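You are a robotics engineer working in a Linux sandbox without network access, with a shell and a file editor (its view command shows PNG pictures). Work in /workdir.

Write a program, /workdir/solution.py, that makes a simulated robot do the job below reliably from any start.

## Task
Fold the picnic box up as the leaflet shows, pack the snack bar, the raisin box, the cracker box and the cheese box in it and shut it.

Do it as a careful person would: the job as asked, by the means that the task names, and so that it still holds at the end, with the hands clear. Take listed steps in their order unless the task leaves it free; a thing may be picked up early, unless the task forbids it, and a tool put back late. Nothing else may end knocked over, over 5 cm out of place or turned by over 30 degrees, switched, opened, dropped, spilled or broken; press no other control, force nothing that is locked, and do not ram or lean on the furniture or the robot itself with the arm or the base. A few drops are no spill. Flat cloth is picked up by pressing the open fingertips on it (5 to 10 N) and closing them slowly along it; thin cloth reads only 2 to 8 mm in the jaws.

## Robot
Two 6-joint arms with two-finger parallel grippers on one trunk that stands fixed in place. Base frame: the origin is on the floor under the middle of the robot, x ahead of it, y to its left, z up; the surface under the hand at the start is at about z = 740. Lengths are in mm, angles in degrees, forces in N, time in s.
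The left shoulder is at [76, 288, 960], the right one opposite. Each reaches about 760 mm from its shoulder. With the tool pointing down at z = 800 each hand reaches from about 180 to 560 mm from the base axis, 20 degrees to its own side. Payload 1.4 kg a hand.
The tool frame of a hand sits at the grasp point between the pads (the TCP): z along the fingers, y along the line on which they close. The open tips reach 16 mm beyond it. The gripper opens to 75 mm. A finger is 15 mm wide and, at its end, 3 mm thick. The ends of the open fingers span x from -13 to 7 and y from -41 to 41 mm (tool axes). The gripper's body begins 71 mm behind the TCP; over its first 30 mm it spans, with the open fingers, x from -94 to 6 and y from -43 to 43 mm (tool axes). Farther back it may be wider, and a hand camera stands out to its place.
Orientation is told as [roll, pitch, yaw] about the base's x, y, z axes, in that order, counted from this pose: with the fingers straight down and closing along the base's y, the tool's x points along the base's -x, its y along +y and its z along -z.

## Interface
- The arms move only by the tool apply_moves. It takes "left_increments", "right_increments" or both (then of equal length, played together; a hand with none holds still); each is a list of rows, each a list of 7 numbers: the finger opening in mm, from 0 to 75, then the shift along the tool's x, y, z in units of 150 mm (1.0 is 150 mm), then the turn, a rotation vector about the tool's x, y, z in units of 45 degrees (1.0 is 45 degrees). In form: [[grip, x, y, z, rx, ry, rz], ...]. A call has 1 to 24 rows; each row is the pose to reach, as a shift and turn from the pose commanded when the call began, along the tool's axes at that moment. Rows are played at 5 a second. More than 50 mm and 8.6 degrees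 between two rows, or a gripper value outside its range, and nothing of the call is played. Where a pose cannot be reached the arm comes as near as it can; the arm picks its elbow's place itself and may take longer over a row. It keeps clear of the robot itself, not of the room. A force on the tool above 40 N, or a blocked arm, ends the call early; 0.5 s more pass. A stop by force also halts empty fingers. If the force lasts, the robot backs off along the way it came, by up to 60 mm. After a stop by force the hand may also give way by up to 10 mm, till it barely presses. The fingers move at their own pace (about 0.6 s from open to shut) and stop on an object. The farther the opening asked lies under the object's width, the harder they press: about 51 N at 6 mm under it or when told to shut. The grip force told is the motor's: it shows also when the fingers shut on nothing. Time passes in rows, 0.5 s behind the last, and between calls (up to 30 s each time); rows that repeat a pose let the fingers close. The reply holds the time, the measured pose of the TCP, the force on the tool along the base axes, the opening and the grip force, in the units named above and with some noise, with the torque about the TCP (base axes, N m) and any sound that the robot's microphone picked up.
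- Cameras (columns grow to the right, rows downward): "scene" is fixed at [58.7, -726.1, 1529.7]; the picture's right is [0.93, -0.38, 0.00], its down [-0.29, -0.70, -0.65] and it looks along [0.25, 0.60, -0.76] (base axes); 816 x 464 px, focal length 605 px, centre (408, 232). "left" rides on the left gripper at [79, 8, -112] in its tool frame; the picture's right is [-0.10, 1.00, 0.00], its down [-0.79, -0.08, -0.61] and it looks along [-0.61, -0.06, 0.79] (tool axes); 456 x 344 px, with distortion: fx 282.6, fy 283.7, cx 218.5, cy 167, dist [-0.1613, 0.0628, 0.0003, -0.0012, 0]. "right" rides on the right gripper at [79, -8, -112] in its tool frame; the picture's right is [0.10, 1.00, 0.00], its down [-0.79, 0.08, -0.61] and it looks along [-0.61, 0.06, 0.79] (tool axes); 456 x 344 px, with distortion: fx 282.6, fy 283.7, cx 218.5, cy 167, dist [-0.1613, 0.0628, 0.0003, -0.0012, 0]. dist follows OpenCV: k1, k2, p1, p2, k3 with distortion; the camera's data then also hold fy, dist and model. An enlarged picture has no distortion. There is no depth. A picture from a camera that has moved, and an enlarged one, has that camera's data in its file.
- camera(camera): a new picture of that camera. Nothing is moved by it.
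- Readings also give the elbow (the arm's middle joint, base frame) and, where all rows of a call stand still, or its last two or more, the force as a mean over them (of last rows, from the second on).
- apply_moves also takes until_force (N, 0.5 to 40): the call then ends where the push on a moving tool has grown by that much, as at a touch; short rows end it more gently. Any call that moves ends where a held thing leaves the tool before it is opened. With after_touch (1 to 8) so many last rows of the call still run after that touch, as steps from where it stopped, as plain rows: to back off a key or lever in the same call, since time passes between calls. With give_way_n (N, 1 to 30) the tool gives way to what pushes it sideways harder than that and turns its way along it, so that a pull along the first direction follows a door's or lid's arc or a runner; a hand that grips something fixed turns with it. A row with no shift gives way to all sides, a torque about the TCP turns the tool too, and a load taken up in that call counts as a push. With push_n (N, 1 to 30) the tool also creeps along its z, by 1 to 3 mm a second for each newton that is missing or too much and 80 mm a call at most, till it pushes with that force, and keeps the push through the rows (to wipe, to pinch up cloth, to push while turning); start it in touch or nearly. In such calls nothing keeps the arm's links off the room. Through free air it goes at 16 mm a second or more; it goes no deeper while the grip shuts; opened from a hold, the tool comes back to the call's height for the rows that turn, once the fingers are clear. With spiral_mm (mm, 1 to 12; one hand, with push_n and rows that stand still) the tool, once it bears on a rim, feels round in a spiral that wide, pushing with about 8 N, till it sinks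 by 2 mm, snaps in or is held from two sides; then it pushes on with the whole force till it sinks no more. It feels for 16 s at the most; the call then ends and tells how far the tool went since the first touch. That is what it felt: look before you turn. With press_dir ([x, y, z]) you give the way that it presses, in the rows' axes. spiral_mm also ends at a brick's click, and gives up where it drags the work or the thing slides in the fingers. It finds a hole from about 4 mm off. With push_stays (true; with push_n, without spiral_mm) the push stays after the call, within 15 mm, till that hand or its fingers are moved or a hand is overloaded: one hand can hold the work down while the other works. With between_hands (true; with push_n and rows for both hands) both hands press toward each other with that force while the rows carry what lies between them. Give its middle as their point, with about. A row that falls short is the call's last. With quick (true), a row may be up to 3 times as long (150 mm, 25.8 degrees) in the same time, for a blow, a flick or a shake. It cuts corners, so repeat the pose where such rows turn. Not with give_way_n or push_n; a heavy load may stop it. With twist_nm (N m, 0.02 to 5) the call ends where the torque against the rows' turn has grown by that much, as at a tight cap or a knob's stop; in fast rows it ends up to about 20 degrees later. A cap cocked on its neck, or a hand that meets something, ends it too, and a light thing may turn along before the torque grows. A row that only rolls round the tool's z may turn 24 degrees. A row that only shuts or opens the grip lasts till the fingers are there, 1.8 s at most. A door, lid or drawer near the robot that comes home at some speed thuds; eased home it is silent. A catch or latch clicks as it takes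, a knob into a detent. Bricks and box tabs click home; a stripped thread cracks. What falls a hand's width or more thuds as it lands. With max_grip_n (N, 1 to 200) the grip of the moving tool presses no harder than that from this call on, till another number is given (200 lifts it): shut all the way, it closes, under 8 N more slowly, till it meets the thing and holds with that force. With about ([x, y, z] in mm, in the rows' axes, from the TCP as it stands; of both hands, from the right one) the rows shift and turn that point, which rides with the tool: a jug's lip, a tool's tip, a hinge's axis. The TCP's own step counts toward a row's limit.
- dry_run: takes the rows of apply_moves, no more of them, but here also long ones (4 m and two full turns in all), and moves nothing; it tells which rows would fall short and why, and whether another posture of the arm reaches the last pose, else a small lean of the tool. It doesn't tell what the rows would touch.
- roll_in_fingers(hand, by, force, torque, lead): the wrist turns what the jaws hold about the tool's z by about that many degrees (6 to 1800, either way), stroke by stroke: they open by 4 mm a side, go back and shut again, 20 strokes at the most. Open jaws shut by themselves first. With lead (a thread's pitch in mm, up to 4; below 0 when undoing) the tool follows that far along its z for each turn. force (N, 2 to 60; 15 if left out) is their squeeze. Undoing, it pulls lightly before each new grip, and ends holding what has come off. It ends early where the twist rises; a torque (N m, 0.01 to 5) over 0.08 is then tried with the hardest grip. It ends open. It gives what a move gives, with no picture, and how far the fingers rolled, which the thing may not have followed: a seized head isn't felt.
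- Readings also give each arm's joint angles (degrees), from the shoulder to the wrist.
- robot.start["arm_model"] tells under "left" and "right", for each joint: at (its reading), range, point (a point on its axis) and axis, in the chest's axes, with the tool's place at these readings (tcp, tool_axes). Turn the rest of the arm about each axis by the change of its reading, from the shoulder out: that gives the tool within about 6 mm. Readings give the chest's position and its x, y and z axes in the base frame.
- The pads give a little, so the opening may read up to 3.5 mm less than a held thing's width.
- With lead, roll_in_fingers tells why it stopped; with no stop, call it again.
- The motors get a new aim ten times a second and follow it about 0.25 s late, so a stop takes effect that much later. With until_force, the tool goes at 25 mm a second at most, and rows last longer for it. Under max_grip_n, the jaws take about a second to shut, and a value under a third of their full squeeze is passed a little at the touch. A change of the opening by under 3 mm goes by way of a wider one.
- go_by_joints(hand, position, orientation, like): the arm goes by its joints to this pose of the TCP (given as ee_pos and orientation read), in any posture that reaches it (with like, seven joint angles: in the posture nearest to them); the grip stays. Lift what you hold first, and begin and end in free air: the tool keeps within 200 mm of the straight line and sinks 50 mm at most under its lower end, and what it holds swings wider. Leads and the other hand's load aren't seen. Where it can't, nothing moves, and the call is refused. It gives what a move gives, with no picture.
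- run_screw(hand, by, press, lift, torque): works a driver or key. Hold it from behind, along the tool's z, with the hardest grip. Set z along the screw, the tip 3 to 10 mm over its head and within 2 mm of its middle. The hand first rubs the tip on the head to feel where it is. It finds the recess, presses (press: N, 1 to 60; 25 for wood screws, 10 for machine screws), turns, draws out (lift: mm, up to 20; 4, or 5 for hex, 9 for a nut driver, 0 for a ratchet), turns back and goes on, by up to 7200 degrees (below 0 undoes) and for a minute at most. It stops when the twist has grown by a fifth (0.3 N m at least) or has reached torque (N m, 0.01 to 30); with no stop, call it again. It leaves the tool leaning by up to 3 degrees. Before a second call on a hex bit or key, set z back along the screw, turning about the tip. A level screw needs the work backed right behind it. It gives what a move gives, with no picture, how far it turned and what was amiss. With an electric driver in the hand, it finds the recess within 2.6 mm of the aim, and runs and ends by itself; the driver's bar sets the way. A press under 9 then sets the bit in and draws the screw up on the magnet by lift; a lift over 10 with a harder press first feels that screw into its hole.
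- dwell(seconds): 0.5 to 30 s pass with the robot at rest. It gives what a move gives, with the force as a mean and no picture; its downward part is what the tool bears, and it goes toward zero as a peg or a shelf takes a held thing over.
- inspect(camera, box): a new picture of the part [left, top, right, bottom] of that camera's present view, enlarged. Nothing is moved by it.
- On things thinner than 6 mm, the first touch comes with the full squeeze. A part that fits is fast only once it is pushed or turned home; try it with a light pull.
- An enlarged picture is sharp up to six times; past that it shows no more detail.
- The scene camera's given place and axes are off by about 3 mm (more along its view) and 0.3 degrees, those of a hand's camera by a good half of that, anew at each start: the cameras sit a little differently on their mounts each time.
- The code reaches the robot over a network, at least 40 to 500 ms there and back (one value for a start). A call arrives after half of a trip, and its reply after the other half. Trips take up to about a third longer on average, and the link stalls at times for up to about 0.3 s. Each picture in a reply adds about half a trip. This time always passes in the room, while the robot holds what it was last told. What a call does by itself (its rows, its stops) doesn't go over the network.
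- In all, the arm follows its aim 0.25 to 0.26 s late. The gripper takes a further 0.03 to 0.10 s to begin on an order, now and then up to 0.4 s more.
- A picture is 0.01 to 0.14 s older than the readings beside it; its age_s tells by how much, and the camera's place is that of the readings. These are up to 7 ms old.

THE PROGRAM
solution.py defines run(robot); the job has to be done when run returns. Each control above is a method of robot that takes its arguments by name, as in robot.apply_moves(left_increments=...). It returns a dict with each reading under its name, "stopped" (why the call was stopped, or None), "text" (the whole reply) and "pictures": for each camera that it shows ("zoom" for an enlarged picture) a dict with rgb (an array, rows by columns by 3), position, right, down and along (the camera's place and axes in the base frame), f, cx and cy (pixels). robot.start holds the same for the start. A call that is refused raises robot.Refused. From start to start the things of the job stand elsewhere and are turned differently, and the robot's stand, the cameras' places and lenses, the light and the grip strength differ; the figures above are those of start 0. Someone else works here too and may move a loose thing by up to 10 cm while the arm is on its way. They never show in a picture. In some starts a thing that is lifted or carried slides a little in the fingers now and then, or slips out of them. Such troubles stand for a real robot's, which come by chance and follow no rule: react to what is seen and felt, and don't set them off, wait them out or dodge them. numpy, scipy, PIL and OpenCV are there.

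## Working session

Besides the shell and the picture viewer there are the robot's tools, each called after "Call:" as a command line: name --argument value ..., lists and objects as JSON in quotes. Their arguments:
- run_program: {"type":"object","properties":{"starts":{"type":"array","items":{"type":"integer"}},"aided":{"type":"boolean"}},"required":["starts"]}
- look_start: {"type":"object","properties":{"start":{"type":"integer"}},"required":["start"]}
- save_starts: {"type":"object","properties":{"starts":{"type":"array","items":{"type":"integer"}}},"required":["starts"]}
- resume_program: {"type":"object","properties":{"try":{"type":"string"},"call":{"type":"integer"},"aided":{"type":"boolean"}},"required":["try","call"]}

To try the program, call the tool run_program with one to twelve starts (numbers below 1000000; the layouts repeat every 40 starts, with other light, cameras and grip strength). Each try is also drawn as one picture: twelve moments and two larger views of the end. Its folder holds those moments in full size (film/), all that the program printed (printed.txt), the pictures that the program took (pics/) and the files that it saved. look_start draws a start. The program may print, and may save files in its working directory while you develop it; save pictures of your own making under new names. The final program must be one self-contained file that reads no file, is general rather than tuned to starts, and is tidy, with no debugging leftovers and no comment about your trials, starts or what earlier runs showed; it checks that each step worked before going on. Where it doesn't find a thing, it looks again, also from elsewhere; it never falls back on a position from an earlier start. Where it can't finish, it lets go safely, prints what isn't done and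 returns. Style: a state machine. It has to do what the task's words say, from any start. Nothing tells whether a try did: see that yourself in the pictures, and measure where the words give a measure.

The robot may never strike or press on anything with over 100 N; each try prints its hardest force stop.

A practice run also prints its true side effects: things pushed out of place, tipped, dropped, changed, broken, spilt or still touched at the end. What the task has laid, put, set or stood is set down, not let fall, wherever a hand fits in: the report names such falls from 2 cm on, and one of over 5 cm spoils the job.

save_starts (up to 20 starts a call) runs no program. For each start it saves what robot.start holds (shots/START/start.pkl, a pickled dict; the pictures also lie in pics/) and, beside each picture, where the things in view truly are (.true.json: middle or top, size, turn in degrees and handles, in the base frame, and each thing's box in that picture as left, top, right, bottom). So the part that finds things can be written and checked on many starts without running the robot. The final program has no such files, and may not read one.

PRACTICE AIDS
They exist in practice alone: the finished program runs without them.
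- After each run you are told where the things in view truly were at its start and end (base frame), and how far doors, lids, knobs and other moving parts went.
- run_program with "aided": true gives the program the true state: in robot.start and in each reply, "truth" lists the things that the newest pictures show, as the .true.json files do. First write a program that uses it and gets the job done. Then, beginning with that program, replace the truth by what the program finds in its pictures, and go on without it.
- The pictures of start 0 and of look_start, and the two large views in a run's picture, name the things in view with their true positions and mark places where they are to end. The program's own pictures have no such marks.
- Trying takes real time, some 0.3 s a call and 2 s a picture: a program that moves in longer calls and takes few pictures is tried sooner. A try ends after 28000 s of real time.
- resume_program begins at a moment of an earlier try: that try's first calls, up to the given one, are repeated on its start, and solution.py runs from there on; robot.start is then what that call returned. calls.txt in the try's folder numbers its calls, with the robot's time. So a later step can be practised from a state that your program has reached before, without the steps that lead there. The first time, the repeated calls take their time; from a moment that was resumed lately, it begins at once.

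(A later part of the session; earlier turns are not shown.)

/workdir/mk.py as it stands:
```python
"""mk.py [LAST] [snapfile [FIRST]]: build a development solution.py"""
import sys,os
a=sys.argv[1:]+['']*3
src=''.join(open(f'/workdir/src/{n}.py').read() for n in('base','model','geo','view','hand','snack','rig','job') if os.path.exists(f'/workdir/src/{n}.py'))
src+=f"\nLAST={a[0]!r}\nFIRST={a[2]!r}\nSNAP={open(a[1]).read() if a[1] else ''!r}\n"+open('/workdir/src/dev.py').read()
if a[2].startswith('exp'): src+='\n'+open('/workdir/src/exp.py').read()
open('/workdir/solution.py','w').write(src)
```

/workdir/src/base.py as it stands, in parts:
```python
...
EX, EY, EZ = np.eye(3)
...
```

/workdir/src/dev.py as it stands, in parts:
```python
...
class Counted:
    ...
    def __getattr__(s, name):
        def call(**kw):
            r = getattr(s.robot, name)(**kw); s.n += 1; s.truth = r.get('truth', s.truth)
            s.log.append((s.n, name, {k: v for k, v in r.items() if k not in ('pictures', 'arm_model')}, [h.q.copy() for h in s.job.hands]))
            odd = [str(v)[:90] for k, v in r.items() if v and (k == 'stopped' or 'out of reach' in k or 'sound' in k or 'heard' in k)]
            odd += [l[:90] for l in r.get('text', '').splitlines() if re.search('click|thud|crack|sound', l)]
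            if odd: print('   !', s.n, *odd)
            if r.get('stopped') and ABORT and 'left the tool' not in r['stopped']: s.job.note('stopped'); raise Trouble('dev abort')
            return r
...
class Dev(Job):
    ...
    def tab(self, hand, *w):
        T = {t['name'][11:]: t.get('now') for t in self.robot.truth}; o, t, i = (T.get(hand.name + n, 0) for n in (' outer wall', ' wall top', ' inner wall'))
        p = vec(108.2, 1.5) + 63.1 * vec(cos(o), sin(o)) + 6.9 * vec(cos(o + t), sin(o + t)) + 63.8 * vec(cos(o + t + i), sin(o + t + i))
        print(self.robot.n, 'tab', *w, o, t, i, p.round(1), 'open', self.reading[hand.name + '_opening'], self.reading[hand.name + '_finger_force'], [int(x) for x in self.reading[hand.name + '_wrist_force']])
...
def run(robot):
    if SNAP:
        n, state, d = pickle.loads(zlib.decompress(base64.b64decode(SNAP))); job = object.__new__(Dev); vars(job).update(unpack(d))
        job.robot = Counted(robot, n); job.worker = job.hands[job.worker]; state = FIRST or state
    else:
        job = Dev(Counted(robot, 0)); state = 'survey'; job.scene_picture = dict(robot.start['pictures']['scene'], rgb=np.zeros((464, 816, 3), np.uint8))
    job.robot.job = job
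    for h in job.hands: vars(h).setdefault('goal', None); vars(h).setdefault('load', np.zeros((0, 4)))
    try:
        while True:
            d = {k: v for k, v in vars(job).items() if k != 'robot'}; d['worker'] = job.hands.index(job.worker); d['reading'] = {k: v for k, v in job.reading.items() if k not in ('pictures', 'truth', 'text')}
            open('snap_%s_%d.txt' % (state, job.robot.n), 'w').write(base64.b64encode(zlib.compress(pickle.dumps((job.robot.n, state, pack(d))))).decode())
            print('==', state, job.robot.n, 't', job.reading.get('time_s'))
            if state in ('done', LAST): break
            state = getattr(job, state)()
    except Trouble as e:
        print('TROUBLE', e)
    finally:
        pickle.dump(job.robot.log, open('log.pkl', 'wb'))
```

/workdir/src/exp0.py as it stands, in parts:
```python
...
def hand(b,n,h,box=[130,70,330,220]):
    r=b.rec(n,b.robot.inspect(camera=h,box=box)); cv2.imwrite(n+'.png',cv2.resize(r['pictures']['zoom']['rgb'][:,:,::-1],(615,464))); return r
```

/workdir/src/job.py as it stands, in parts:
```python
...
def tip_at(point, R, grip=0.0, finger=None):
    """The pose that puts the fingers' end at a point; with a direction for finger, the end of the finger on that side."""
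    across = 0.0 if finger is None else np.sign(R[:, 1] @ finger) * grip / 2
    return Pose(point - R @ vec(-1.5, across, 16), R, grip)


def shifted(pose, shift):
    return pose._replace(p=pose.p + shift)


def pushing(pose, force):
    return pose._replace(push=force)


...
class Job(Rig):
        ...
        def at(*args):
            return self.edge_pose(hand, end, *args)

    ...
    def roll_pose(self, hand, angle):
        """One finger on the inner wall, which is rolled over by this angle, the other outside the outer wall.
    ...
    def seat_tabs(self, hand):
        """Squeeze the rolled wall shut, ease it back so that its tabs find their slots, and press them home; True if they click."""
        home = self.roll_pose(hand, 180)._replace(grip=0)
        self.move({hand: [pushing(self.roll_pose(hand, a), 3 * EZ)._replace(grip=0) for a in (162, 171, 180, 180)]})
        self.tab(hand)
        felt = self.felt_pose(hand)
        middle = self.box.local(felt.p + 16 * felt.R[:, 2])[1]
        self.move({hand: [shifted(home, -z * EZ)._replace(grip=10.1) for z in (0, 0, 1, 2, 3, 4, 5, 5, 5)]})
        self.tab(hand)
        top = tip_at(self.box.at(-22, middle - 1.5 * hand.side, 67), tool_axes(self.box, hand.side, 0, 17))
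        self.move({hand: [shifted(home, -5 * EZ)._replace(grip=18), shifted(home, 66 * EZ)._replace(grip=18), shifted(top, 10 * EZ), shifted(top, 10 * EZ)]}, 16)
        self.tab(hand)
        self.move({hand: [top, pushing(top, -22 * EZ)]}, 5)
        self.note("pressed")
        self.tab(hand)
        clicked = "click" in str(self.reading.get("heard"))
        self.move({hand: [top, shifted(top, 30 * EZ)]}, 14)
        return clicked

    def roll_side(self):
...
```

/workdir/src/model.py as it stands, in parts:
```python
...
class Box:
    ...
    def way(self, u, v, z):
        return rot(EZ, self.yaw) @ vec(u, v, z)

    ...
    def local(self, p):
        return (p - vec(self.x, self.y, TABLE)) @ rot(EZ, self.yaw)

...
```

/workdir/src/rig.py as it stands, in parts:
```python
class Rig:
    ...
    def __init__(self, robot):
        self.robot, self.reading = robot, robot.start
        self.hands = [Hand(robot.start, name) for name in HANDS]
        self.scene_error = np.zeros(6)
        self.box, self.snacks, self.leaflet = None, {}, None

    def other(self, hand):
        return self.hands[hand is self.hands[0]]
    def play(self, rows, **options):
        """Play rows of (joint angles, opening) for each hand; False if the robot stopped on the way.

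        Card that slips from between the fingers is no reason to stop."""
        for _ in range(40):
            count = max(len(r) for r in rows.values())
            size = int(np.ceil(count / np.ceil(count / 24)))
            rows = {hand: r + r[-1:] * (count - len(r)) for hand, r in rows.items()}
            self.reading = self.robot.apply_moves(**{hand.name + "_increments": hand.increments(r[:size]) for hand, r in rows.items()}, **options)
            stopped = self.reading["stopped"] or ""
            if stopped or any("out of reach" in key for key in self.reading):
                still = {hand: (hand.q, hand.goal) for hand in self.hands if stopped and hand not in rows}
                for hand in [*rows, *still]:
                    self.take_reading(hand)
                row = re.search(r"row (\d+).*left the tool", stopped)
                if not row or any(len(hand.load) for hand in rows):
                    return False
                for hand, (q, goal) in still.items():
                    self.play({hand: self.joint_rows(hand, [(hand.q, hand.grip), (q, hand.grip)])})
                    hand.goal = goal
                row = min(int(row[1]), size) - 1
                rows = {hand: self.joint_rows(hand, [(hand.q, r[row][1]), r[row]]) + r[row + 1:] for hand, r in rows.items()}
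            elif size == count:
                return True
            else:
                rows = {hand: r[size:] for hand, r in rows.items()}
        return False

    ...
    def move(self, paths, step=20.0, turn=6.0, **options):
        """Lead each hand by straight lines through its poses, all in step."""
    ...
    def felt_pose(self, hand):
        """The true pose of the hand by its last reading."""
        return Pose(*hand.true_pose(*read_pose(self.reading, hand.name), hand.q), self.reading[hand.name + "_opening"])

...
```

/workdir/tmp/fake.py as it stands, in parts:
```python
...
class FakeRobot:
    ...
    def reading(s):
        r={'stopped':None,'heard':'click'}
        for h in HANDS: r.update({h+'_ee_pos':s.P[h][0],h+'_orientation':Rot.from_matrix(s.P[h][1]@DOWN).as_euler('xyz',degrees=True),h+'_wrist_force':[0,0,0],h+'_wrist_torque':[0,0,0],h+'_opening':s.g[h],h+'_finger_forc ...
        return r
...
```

Call:
resume_program --try "048_start36" --call 166 --aided true

```text
start 36: the program ran to its end; ended at 364 s after 17 calls; force stops 0; side effects: picnic front is still touched; picture: runs/053_start36/film.png
truly, at the start (base frame, mm): picnic box middle [418.0, 38.0, 741.0], turned -93.0 degrees; snack bar middle [623.0, 368.0, 750.0], turned 67.0 degrees; picnic box inside top [422.0, 38.0, 743.0], turned -93.0 degrees; raisin box middle [390.0, 379.0, 768.0], turned -180.0 degrees; cracker box middle [508.0, -349.0, 768.0], turned -51.0 degrees; cheese box middle [389.0, -328.0, 765.0], turned 152.0 degrees; picnic box left outer wall middle [425.0, 178.0, 741.0], turned to 0.0 degrees (shut 90.0, open 0.0); picnic box left wall top middle [427.0, 212.0, 741.0], turned to 0.0 degrees (shut 90.0, open 0.0);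 picnic box left front ear middle [328.0, 177.0, 741.0], turned to -0.0 degrees (shut 90.0, open 0.0); picnic box left inner wall middle [429.0, 247.0, 741.0], turned to 0.0 degrees (shut 90.0, open 0.0); picnic box left back ear middle [522.0, 168.0, 741.0], turned to 0.0 degrees (shut 90.0, open 0.0); picnic box front wall middle [321.0, 43.0, 741.0], turned to 0.0 degrees (shut 90.0, open 0.0); picnic box right front ear middle [315.0, -92.0, 741.0], turned to -0.0 degrees (shut 90.0, open 0.0); picnic box back wall middle [516.0, 33.0, 741.0], turned to -0.0 degrees (shut 90.0, open 0.0); picnic box right outer wall middle [411.0, -102.0, 741.0], turned to 0.0 degrees (shut 90.0, open 0.0); picnic box right wall top middle [409.0, -137.0, 741.0], turned to 0.0 degrees (shut 90.0, open 0.0)
truly, at the end (base frame, mm): picnic box middle [411.0, -3.0, 742.0], turned -92.0 degrees; picnic box inside top [415.0, -3.0, 743.0], turned -92.0 degrees; raisin box middle [503.0, 467.0, 768.0], turned -165.0 degrees; cracker box middle [393.0, -453.0, 768.0], turned -15.0 degrees; cheese box middle [505.0, -455.0, 765.0], turned 164.0 degrees; picnic box left front ear middle [376.0, 104.0, 773.0], turned to 87.8 degrees (shut 90.0, open 0.0); picnic box right wall top middle [408.0, -108.0, 804.0], turned to 93.9 degrees (shut 90.0, open 0.0); picnic box front wall middle [343.0, -1.0, 773.0], turned to 87.5 degrees (shut 90.0, open 0.0); picnic box right front ear middle [370.0, -107.0, 773.0], turned to 89.6 degrees (shut 90.0, open 0.0); picnic box right outer wall middle [408.0, -111.0, 773.0], turned to 89.6 degrees (shut 90.0, open 0.0); picnic box right inner wall middle [408.0, -104.0, 773.0], turned to 85.4 degrees (shut 90.0, open 0.0); picnic box right back ear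 middle [447.0, -109.0, 774.0], turned to 89.6 degrees (shut 90.0, open 0.0); picnic box left outer wall middle [415.0, 137.0, 742.0], turned to 0.0 degrees (shut 90.0, open 0.0); picnic box right lid wing middle [483.0, -126.0, 871.0], turned to 0.0 degrees (shut 90.0, open 0.0); picnic box left back ear middle [454.0, 109.0, 774.0], turned to 74.9 degrees (shut 90.0, open 0.0); picnic box lid middle [486.0, -5.0, 869.0], turned to 0.1 degrees (shut 90.0, open 0.0)
truly, parts that move: picnic box left outer wall turns from 90 (shut) to 0 (open) degrees: 0 at the start, 0 to 0 on the way, 0 at the end; picnic box left wall top turns from 90 (shut) to 0 (open) degrees: 0 at the start, 0 to 0 on the way, 0 at the end; picnic box left front ear turns from 90 (shut) to 0 (open) degrees: -0 at the start, -0 to 87.8 on the way, 87.8 at the end; picnic box left inner wall turns from 90 (shut) to 0 (open) degrees: 0 at the start, 0 to 0.1 on the way, 0.1 at the end; picnic box left back ear turns from 90 (shut) to 0 (open) degrees: 0 at the start, 0 to 74.9 on the way, 74.9 at the end; picnic box front wall turns from 90 (shut) to 0 (open) degrees: 0 at the start, 0 to 87.6 on the way, 87.5 at the end; picnic box right front ear turns from 90 (shut) to 0 (open) degrees: -0 at the start, -0 to 89.7 on the way, 89.6 at the end; picnic box back wall turns from 90 (shut) to 0 (open) degrees: -0 at the start, -0 to 86 on the way, 86 at the end
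== first_side 166 t 328.4
168 measure 34 est 407.7 -6.8 -2.7 {} sd [1.5, 1.2, 0.3] | 407 -2 -3 LFE88 fr84 LBE75 ba80 RFE89 RBE83
169 lifted tip [-22, -258, 7] d [0, 0, 0] a 0 F [-1, 0, 1] H 0 | 408 -3 -2 tilt 12 LFE88 fr72 LBE75 RFE89 ba80
170 in tip [-19, -227, 19] d [3, -1, -4] a 0 F [0, -2, -3] H 0 | 407 2 -2 tilt 11 RI3 LFE88 RT3 fr74 RO6 LBE75 RFE89 RBE83
171 under tip [-20, -227, 25] d [2, -1, -3] a 0 F [0, -2, -1] H 14 | 411 -3 -2 RI6 LFE88 RT7 fr84 RO11 LBE75 RFE89 RBE83 ba80
171 follow [407.6, -5.6, -2.4] tip [-20, -227, 25] d [2, -1, -3] a 0 F [0, -2, -1] H 14 | 411 -3 -2 RI6 LFE88 RT7 fr84 RO11 LBE75 RFE89 RBE83 ba80
173 half tip [-21, -172, 87] d [1, 3, 1] a 0 F [3, -2, -1] H 12 | 411 -3 -2 RI7 LFE88 RT8 fr84 RO51 RFE89 RBE83 LBE75
174 follow [407.6, -5.6, -2.3] tip [-23, -111, 109] d [-1, 1, -1] a 0 F [-1, -1, 0] H 11 | 411 -3 -2 RI6 LFE88 RT7 fr84 RFE89 RO86 RBE89 LBE75
175 upright tip [-23, -111, 109] d [-1, 1, -1] a 0 F [0, 0, 0] H 17 | 411 -3 -2 RI6 LFE88 RT6 fr88 RFE89 RO86 RBE89 LBE75
== roll_side 175 t 343.1
177 held tip [-23, -106, 41] d [-1, -8, -8] a 2 F [2, 1, 3] H 14 | 411 -3 -2 RFE89 RT96 RO88 RI39 LFE88 RBE89 fr88 LBE75 ba86
178 tab 88.9 98.0 57.6 [75.1  6.2] open 31.9 0.6 [0, -1, 3]
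179 tab 90.1 70.3 109.8 [101.8   3.1] open 8.6 47.2 [0, 0, 4]
   ! 180 click, click heard: click, click
180 tab 89.6 81.2 98.4 [100.9   1.9] open 10.3 1.2 [-1, -1, 2]
181 tab 89.6 81.2 98.0 [100.5   1.9] open 0.0 41.2 [1, 0, 0]
182 pressed tip [-26, -108, 63] d [-4, -3, -4] a 1 F [-1, 0, 26] H 15 | 411 -3 -2 RT95 LFE88 RFE90 RO90 RI85 fr88 RBE90 LBE75 ba86
182 tab 89.7 94.8 85.4 [101.5   0.3] open 0.0 41.1 [-1, 0, 26]
TROUBLE the tabs do not click
```

```bash
cd /workdir; grep -E "tab|click|==" runs/053_start36/printed.txt | cut -c1-120
```

```text
== first_side 166 t 328.4
== roll_side 175 t 343.1
178 tab 88.9 98.0 57.6 [75.1  6.2] open 31.9 0.6 [0, -1, 3]
179 tab 90.1 70.3 109.8 [101.8   3.1] open 8.6 47.2 [0, 0, 4]
   ! 180 click, click heard: click, click
180 tab 89.6 81.2 98.4 [100.9   1.9] open 10.3 1.2 [-1, -1, 2]
181 tab 89.6 81.2 98.0 [100.5   1.9] open 0.0 41.2 [1, 0, 0]
182 tab 89.7 94.8 85.4 [101.5   0.3] open 0.0 41.1 [-1, 0, 26]
TROUBLE the tabs do not click
```

```bash
cd /workdir; python3 - <<'E'
s=open('src/rig.py').read()
s=s.replace('''            stopped = self.reading["stopped"] or ""
''','''            self.clicks += str(self.reading.get("heard")).count("click")
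            stopped = self.reading["stopped"] or ""
''')
s=s.replace("        self.box, self.snacks, self.leaflet = None, {}, None\n","        self.box, self.snacks, self.leaflet = None, {}, None\n        self.clicks = 0\n")
open('src/rig.py','w').write(s)
s=open('src/job.py').read()
s=s.replace('''        clicked = "click" in str(self.reading.get("heard"))
''','').replace("        return clicked\n","        return self.clicks > 0\n").replace('''        home = self.roll_pose(hand, 180)._replace(grip=0)
        self.move({hand: [pushing(self.roll''','''        home, self.clicks = self.roll_pose(hand, 180)._replace(grip=0), 0
        self.move({hand: [pushing(self.roll''')
open('src/job.py','w').write(s)
d=open('src/dev.py').read()
d=d.replace("    job.robot.job = job\n","    job.robot.job = job; vars(job).setdefault('clicks', 0)\n")
d=d.replace("            odd += [l[:90] for l in r.get('text', '').splitlines() if re.search('click|thud|crack|sound', l)]\n","")
open('src/dev.py','w').write(d)
E
python3 mk.py done runs/048_start36/snap_first_side_166.txt
```

```text
(no output)
```

Call:
resume_program --try "048_start36" --call 166 --aided true

```text
start 36: the program ran to its end; ended at 364 s after 17 calls; force stops 0; side effects: picnic front is still touched; picture: runs/054_start36/film.png
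truly, at the start (base frame, mm): picnic box middle [418.0, 38.0, 741.0], turned -93.0 degrees; snack bar middle [623.0, 368.0, 750.0], turned 67.0 degrees; picnic box inside top [422.0, 38.0, 743.0], turned -93.0 degrees; raisin box middle [390.0, 379.0, 768.0], turned -180.0 degrees; cracker box middle [508.0, -349.0, 768.0], turned -51.0 degrees; cheese box middle [389.0, -328.0, 765.0], turned 152.0 degrees; picnic box left outer wall middle [425.0, 178.0, 741.0], turned to 0.0 degrees (shut 90.0, open 0.0); picnic box left wall top middle [427.0, 212.0, 741.0], turned to 0.0 degrees (shut 90.0, open 0.0); picnic box left front ear middle [328.0, 177.0, 741.0], turned to -0.0 degrees (shut 90.0, open 0.0); picnic box left inner wall middle [429.0, 247.0, 741.0], turned to 0.0 degrees (shut 90.0, open 0.0); picnic box left back ear middle [522.0, 168.0, 741.0], turned to 0.0 degrees (shut 90.0, open 0.0); picnic box front wall middle [321.0, 43.0, 741.0], turned to 0.0 degrees (shut 90.0, open 0.0); picnic box right front ear middle [315.0, -92.0, 741.0], turned to -0.0 degrees (shut 90.0, open 0.0); picnic box back wall middle [516.0, 33.0, 741.0], turned to -0.0 degrees (shut 90.0, open 0.0); picnic box right outer wall middle [411.0, -102.0, 741.0], turned to 0.0 degrees (shut 90.0, open 0.0); picnic box right wall top middle [409.0, -137.0, 741.0], turned to 0.0 degrees (shut 90.0, open 0.0)
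truly, at the end (base frame, mm): picnic box middle [411.0, -4.0, 742.0], turned -92.0 degrees; picnic box inside top [415.0, -4.0, 743.0], turned -92.0 degrees; raisin box middle [503.0, 467.0, 768.0], turned -165.0 degrees; cracker box middle [393.0, -453.0, 768.0], turned -15.0 degrees; cheese box middle [505.0, -455.0, 765.0], turned 164.0 degrees; picnic box left front ear middle [376.0, 103.0, 773.0], turned to 87.8 degrees (shut 90.0, open 0.0); picnic box right wall top middle [408.0, -109.0, 806.0], turned to 69.5 degrees (shut 90.0, open 0.0); picnic box front wall middle [343.0, -2.0, 773.0], turned to 87.6 degrees (shut 90.0, open 0.0); picnic box right front ear middle [370.0, -108.0, 773.0], turned to 89.6 degrees (shut 90.0, open 0.0); picnic box right inner wall middle [408.0, -106.0, 776.0], turned to 109.1 degrees (shut 90.0, open 0.0); picnic box right outer wall middle [408.0, -113.0, 773.0], turned to 89.9 degrees (shut 90.0, open 0.0); picnic box right back ear middle [446.0, -111.0, 774.0], turned to 89.6 degrees (shut 90.0, open 0.0); picnic box left outer wall middle [415.0, 136.0, 742.0], turned to 0.0 degrees (shut 90.0, open 0.0); picnic box right lid wing middle [483.0, -127.0, 871.0], turned to 0.0 degrees (shut 90.0, open 0.0); picnic box left back ear middle [454.0, 107.0, 774.0], turned to 74.9 degrees (shut 90.0, open 0.0); picnic box lid middle [486.0, -7.0, 869.0], turned to 0.1 degrees (shut 90.0, open 0.0)
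truly, parts that move: picnic box left outer wall turns from 90 (shut) to 0 (open) degrees: 0 at the start, 0 to 0 on the way, 0 at the end; picnic box left wall top turns from 90 (shut) to 0 (open) degrees: 0 at the start, 0 to 0 on the way, 0 at the end; picnic box left front ear turns from 90 (shut) to 0 (open) degrees: -0 at the start, -0 to 87.8 on the way, 87.8 at the end; picnic box left inner wall turns from 90 (shut) to 0 (open) degrees: 0 at the start, 0 to 0.1 on the way, 0.1 at the end; picnic box left back ear turns from 90 (shut) to 0 (open) degrees: 0 at the start, 0 to 74.9 on the way, 74.9 at the end; picnic box front wall turns from 90 (shut) to 0 (open) degrees: 0 at the start, 0 to 87.6 on the way, 87.6 at the end; picnic box right front ear turns from 90 (shut) to 0 (open) degrees: -0 at the start, -0 to 89.8 on the way, 89.6 at the end; picnic box back wall turns from 90 (shut) to 0 (open) degrees: -0 at the start, -0 to 86 on the way, 86 at the end
== first_side 166 t 328.4
168 measure 34 est 407.2 -7.8 -2.7 {} sd [1.5, 1.1, 0.3] | 407 -2 -3 LFE88 fr84 LBE75 ba80 RFE89 RBE83
169 lifted tip [-22, -258, 8] d [0, 0, 1] a 0 F [-2, 0, 1] H -1 | 408 -4 -2 tilt 12 LFE88 fr72 LBE75 RFE89 ba80
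170 in tip [-19, -228, 18] d [3, -1, -4] a 1 F [3, -3, -1] H 0 | 408 0 -2 tilt 11 RI3 LFE88 RT4 fr74 RO6 LBE75 RFE89 RBE83
171 under tip [-21, -227, 25] d [1, -1, -3] a 0 F [1, -3, -2] H 15 | 410 -4 -2 RI6 LFE88 RT7 fr84 RO12 LBE75 RFE89 RBE83 ba80
171 follow [407.1, -7.1, -2.6] tip [-21, -227, 25] d [1, -1, -3] a 0 F [1, -3, -2] H 15 | 410 -4 -2 RI6 LFE88 RT7 fr84 RO12 LBE75 RFE89 RBE83 ba80
173 half tip [-22, -172, 88] d [0, 3, 1] a 0 F [4, -3, -1] H 15 | 410 -4 -2 RI7 LFE88 RT8 fr84 RO51 RFE89 RBE83 LBE75
174 follow [407.1, -7.2, -2.6] tip [-23, -111, 109] d [-1, 1, 0] a 0 F [0, -1, -2] H 15 | 410 -4 -2 RI6 LFE88 RT7 fr84 RFE89 RO86 RBE89 LBE75
175 upright tip [-23, -111, 109] d [-1, 2, 0] a 0 F [1, 0, 0] H 13 | 410 -4 -2 RI6 LFE88 RT6 fr87 RFE89 RO87 RBE89 LBE75
== roll_side 175 t 343.1
177 held tip [-23, -106, 41] d [-1, -8, -8] a 2 F [1, 2, 1] H 14 | 410 -5 -2 RFE90 RT97 RO88 RI39 LFE88 RBE89 fr88 LBE75 ba86
178 tab 88.9 98.0 57.5 [75.   6.2] open 31.9 1.2 [-2, 0, 1]
179 tab 90.3 70.1 110.0 [101.8   3.1] open 8.6 57.0 [-1, 0, 3]
180 tab 89.9 69.3 109.5 [100.4   3.3] open 10.4 3.1 [0, 0, 4]
181 tab 89.9 69.4 109.4 [100.4   3.3] open 0.0 38.1 [0, -1, 0]
182 pressed tip [-26, -108, 63] d [-4, -3, -4] a 1 F [0, 0, 26] H 15 | 411 -4 -2 RT70 LFE88 RFE90 RI109 RO90 fr88 RBE90 LBE75
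182 tab 89.8 69.9 108.8 [100.3   3.2] open 0.0 38.6 [0, 0, 26]
TROUBLE the tabs do not click
```

```bash
cd /workdir; grep -E "tab|click|==" runs/054_start36/printed.txt | cut -c1-120
```

```text
== first_side 166 t 328.4
== roll_side 175 t 343.1
178 tab 88.9 98.0 57.5 [75.   6.2] open 31.9 1.2 [-2, 0, 1]
179 tab 90.3 70.1 110.0 [101.8   3.1] open 8.6 57.0 [-1, 0, 3]
180 tab 89.9 69.3 109.5 [100.4   3.3] open 10.4 3.1 [0, 0, 4]
181 tab 89.9 69.4 109.4 [100.4   3.3] open 0.0 38.1 [0, -1, 0]
182 tab 89.8 69.9 108.8 [100.3   3.2] open 0.0 38.6 [0, 0, 26]
TROUBLE the tabs do not click
```

```bash
cd /workdir; python3 - <<'E'
s=open('src/job.py').read()
a=s.index("        self.move({hand: [pushing(self.roll_pose(hand, a), 3 * EZ)._replace(grip=0)")
b=s.index("        top = tip_at(self.box.at(-22, middle")
s=s[:a]+'''        self.move({hand: [pushing(self.roll_pose(hand, a), 3 * EZ)._replace(grip=0) for a in (162, 171, 180)]})
        for opening in (10.2, 9.6, 10.8):
            self.move({hand: [pushing(shifted(home, 2 * EZ), self.box.way(0, hand.side * 5, 0))] * 3})
            self.tab(hand)
            felt = self.felt_pose(hand)
            middle = self.box.local(felt.p + 16 * felt.R[:, 2])[1]
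            self.move({hand: [pushing(shifted(home, (2 - 7 * k) * EZ), self.box.way(0, hand.side * min(5, 10 - 10 * k), 0))._replace(grip=opening) for k in np.linspace(0, 1, 10)]})
            self.tab(hand)
            if self.clicks:
                break
'''+s[b:]
open('src/job.py','w').write(s)
E
python3 mk.py done runs/048_start36/snap_first_side_166.txt
```

```text
(no output)
```

Call:
resume_program --try "048_start36" --call 166 --aided true

```text
start 36: the program ran to its end; ended at 372 s after 22 calls; force stops 0; side effects: picnic front is still touched; picture: runs/055_start36/film.png
truly, at the start (base frame, mm): picnic box middle [418.0, 38.0, 741.0], turned -93.0 degrees; snack bar middle [623.0, 368.0, 750.0], turned 67.0 degrees; picnic box inside top [422.0, 38.0, 743.0], turned -93.0 degrees; raisin box middle [390.0, 379.0, 768.0], turned -180.0 degrees; cracker box middle [508.0, -349.0, 768.0], turned -51.0 degrees; cheese box middle [389.0, -328.0, 765.0], turned 152.0 degrees; picnic box left outer wall middle [425.0, 178.0, 741.0], turned to 0.0 degrees (shut 90.0, open 0.0); picnic box left wall top middle [427.0, 212.0, 741.0], turned to 0.0 degrees (shut 90.0, open 0.0); picnic box left front ear middle [328.0, 177.0, 741.0], turned to -0.0 degrees (shut 90.0, open 0.0); picnic box left inner wall middle [429.0, 247.0, 741.0], turned to 0.0 degrees (shut 90.0, open 0.0); picnic box left back ear middle [522.0, 168.0, 741.0], turned to 0.0 degrees (shut 90.0, open 0.0); picnic box front wall middle [321.0, 43.0, 741.0], turned to 0.0 degrees (shut 90.0, open 0.0); picnic box right front ear middle [315.0, -92.0, 741.0], turned to -0.0 degrees (shut 90.0, open 0.0); picnic box back wall middle [516.0, 33.0, 741.0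], turned to -0.0 degrees (shut 90.0, open 0.0); picnic box right outer wall middle [411.0, -102.0, 741.0], turned to 0.0 degrees (shut 90.0, open 0.0); picnic box right wall top middle [409.0, -137.0, 741.0], turned to 0.0 degrees (shut 90.0, open 0.0)
truly, at the end (base frame, mm): picnic box middle [410.0, -13.0, 742.0], turned -93.0 degrees; picnic box inside top [414.0, -13.0, 744.0], turned -93.0 degrees; raisin box middle [503.0, 467.0, 768.0], turned -165.0 degrees; cracker box middle [393.0, -453.0, 768.0], turned -15.0 degrees; cheese box middle [505.0, -455.0, 765.0], turned 164.0 degrees; picnic box left front ear middle [377.0, 95.0, 773.0], turned to 87.7 degrees (shut 90.0, open 0.0); picnic box right wall top middle [405.0, -117.0, 807.0], turned to 77.1 degrees (shut 90.0, open 0.0); picnic box right front ear middle [367.0, -116.0, 775.0], turned to 89.6 degrees (shut 90.0, open 0.0); picnic box front wall middle [342.0, -9.0, 774.0], turned to 87.3 degrees (shut 90.0, open 0.0); picnic box right inner wall middle [405.0, -114.0, 777.0], turned to 102.1 degrees (shut 90.0, open 0.0); picnic box right outer wall middle [405.0, -121.0, 775.0], turned to 89.7 degrees (shut 90.0, open 0.0); picnic box right back ear middle [444.0, -120.0, 776.0], turned to 89.6 degrees (shut 90.0, open 0.0); picnic box left outer wall middle [417.0, 127.0, 742.0], turned to 0.9 degrees (shut 90.0, open 0.0); picnic box right lid wing middle [481.0, -136.0, 873.0], turned to 0.0 degrees (shut 90.0, open 0.0); picnic box left back ear middle [456.0, 98.0, 774.0], turned to 74.8 degrees (shut 90.0, open 0.0); picnic box back wall middle [479.0, -16.0, 774.0], turned to 85.4 degrees (shut 90.0, open 0.0)
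truly, parts that move: picnic box left outer wall turns from 90 (shut) to 0 (open) degrees: 0 at the start, 0 to 0.9 on the way, 0.9 at the end; picnic box left wall top turns from 90 (shut) to 0 (open) degrees: 0 at the start, 0 to 0 on the way, 0 at the end; picnic box left front ear turns from 90 (shut) to 0 (open) degrees: -0 at the start, -0 to 87.8 on the way, 87.7 at the end; picnic box left inner wall turns from 90 (shut) to 0 (open) degrees: 0 at the start, 0 to 0.1 on the way, 0.1 at the end; picnic box left back ear turns from 90 (shut) to 0 (open) degrees: 0 at the start, 0 to 74.9 on the way, 74.8 at the end; picnic box front wall turns from 90 (shut) to 0 (open) degrees: 0 at the start, 0 to 87.6 on the way, 87.3 at the end; picnic box right front ear turns from 90 (shut) to 0 (open) degrees: -0 at the start, -0 to 89.7 on the way, 89.6 at the end; picnic box back wall turns from 90 (shut) to 0 (open) degrees: -0 at the start, -0 to 85.4 on the way, 85.4 at the end
== first_side 166 t 328.4
168 measure 35 est 407.5 -6.9 -2.7 {} sd [1.5, 1.2, 0.3] | 407 -2 -3 LFE88 fr84 LBE75 ba80 RFE89 RBE83
169 lifted tip [-22, -258, 8] d [0, 0, 0] a 0 F [-1, 0, 1] H -2 | 407 -3 -2 tilt 12 LFE88 fr72 LBE75 RFE89 ba80
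170 in tip [-19, -227, 18] d [3, -1, -4] a 0 F [2, -3, -1] H -1 | 407 2 -2 tilt 11 RI3 LFE88 RT4 fr74 RO6 LBE75 RFE89 RBE83
171 under tip [-20, -227, 25] d [2, -1, -3] a 0 F [0, -2, -2] H 15 | 410 -3 -2 RI6 LFE88 RT7 fr84 RO12 LBE75 RFE89 RBE83 ba80
171 follow [407.6, -4.9, -2.2] tip [-20, -227, 25] d [2, -1, -3] a 0 F [0, -2, -2] H 15 | 410 -3 -2 RI6 LFE88 RT7 fr84 RO12 LBE75 RFE89 RBE83 ba80
173 half tip [-22, -172, 87] d [0, 3, 1] a 0 F [0, -1, 0] H 14 | 411 -3 -2 RI7 LFE88 RT8 fr84 RO51 RFE89 RBE83 LBE75
174 follow [407.7, -5.1, -2.2] tip [-23, -112, 109] d [-1, 1, 0] a 0 F [-1, -1, -1] H 13 | 411 -3 -2 RI6 LFE88 RT7 fr84 RFE89 RO86 RBE89 LBE75
175 upright tip [-23, -111, 109] d [-1, 1, 0] a 0 F [-1, -1, 0] H 14 | 411 -3 -2 RI6 LFE88 RT6 fr87 RFE89 RO86 RBE89 LBE75
== roll_side 175 t 343.1
177 held tip [-23, -105, 41] d [-1, -8, -8] a 2 F [0, 1, 3] H 14 | 411 -3 -2 RFE89 RT84 RO88 RI53 LFE88 RBE89 fr87 LBE75 ba84
178 tab 89.0 93.2 65.2 [77.9  5.4] open 29.6 1.5 [-3, -3, 4]
180 tab 90.0 69.1 111.0 [101.9   3.3] open 8.4 57.3 [2, 4, 1]
   ! 181 row 1 (row 1: the arm can't take that pose from this posture; short by 0.0 mm and 3.0 degr
181 tab 90.0 70.4 109.7 [101.8   3.1] open 8.9 15.8 [0, 0, -1]
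182 tab 90.0 69.8 110.2 [101.7   3.2] open 8.7 38.9 [-2, 6, 4]
183 tab 89.8 76.1 104.1 [101.7   2.5] open 9.7 0.4 [-1, 0, 1]
184 tab 89.8 76.4 103.9 [101.8   2.4] open 8.6 56.5 [0, 7, -3]
185 tab 89.7 77.1 102.1 [100.6   2.4] open 10.6 0.1 [0, 0, 0]
186 tab 89.7 77.1 102.1 [100.6   2.4] open 0.0 43.9 [2, 1, 0]
187 pressed tip [-47, -143, 48] d [-25, -26, -19] a 5 F [-1, 0, 1] H 9 | 410 -13 -3 tilt 1 RFE90 LFE88 RT77 RO90 RI102 fr87 RBE90 LBE75
187 tab 89.7 77.1 102.1 [100.6   2.4] open 0.0 43.7 [-1, 0, 1]
TROUBLE the tabs do not click
```

```bash
cd /workdir; grep -E "tab|click|==" runs/055_start36/printed.txt | cut -c1-120
```

```text
== first_side 166 t 328.4
== roll_side 175 t 343.1
178 tab 89.0 93.2 65.2 [77.9  5.4] open 29.6 1.5 [-3, -3, 4]
180 tab 90.0 69.1 111.0 [101.9   3.3] open 8.4 57.3 [2, 4, 1]
181 tab 90.0 70.4 109.7 [101.8   3.1] open 8.9 15.8 [0, 0, -1]
182 tab 90.0 69.8 110.2 [101.7   3.2] open 8.7 38.9 [-2, 6, 4]
183 tab 89.8 76.1 104.1 [101.7   2.5] open 9.7 0.4 [-1, 0, 1]
184 tab 89.8 76.4 103.9 [101.8   2.4] open 8.6 56.5 [0, 7, -3]
185 tab 89.7 77.1 102.1 [100.6   2.4] open 10.6 0.1 [0, 0, 0]
186 tab 89.7 77.1 102.1 [100.6   2.4] open 0.0 43.9 [2, 1, 0]
187 tab 89.7 77.1 102.1 [100.6   2.4] open 0.0 43.7 [-1, 0, 1]
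TROUBLE the tabs do not click
```

```bash
cd /workdir; ls; wc -l src/*.py
```

```text
mk.py
pics
runs
shots
solution.py
src
start0
tmp
   89 src/base.py
   96 src/dev.py
   26 src/e1.py
   29 src/exp.py
   52 src/exp0.py
   50 src/geo.py
  140 src/hand.py
  669 src/job.py
  110 src/model.py
  180 src/rig.py
   34 src/snack.py
  207 src/view.py
 1682 total
```

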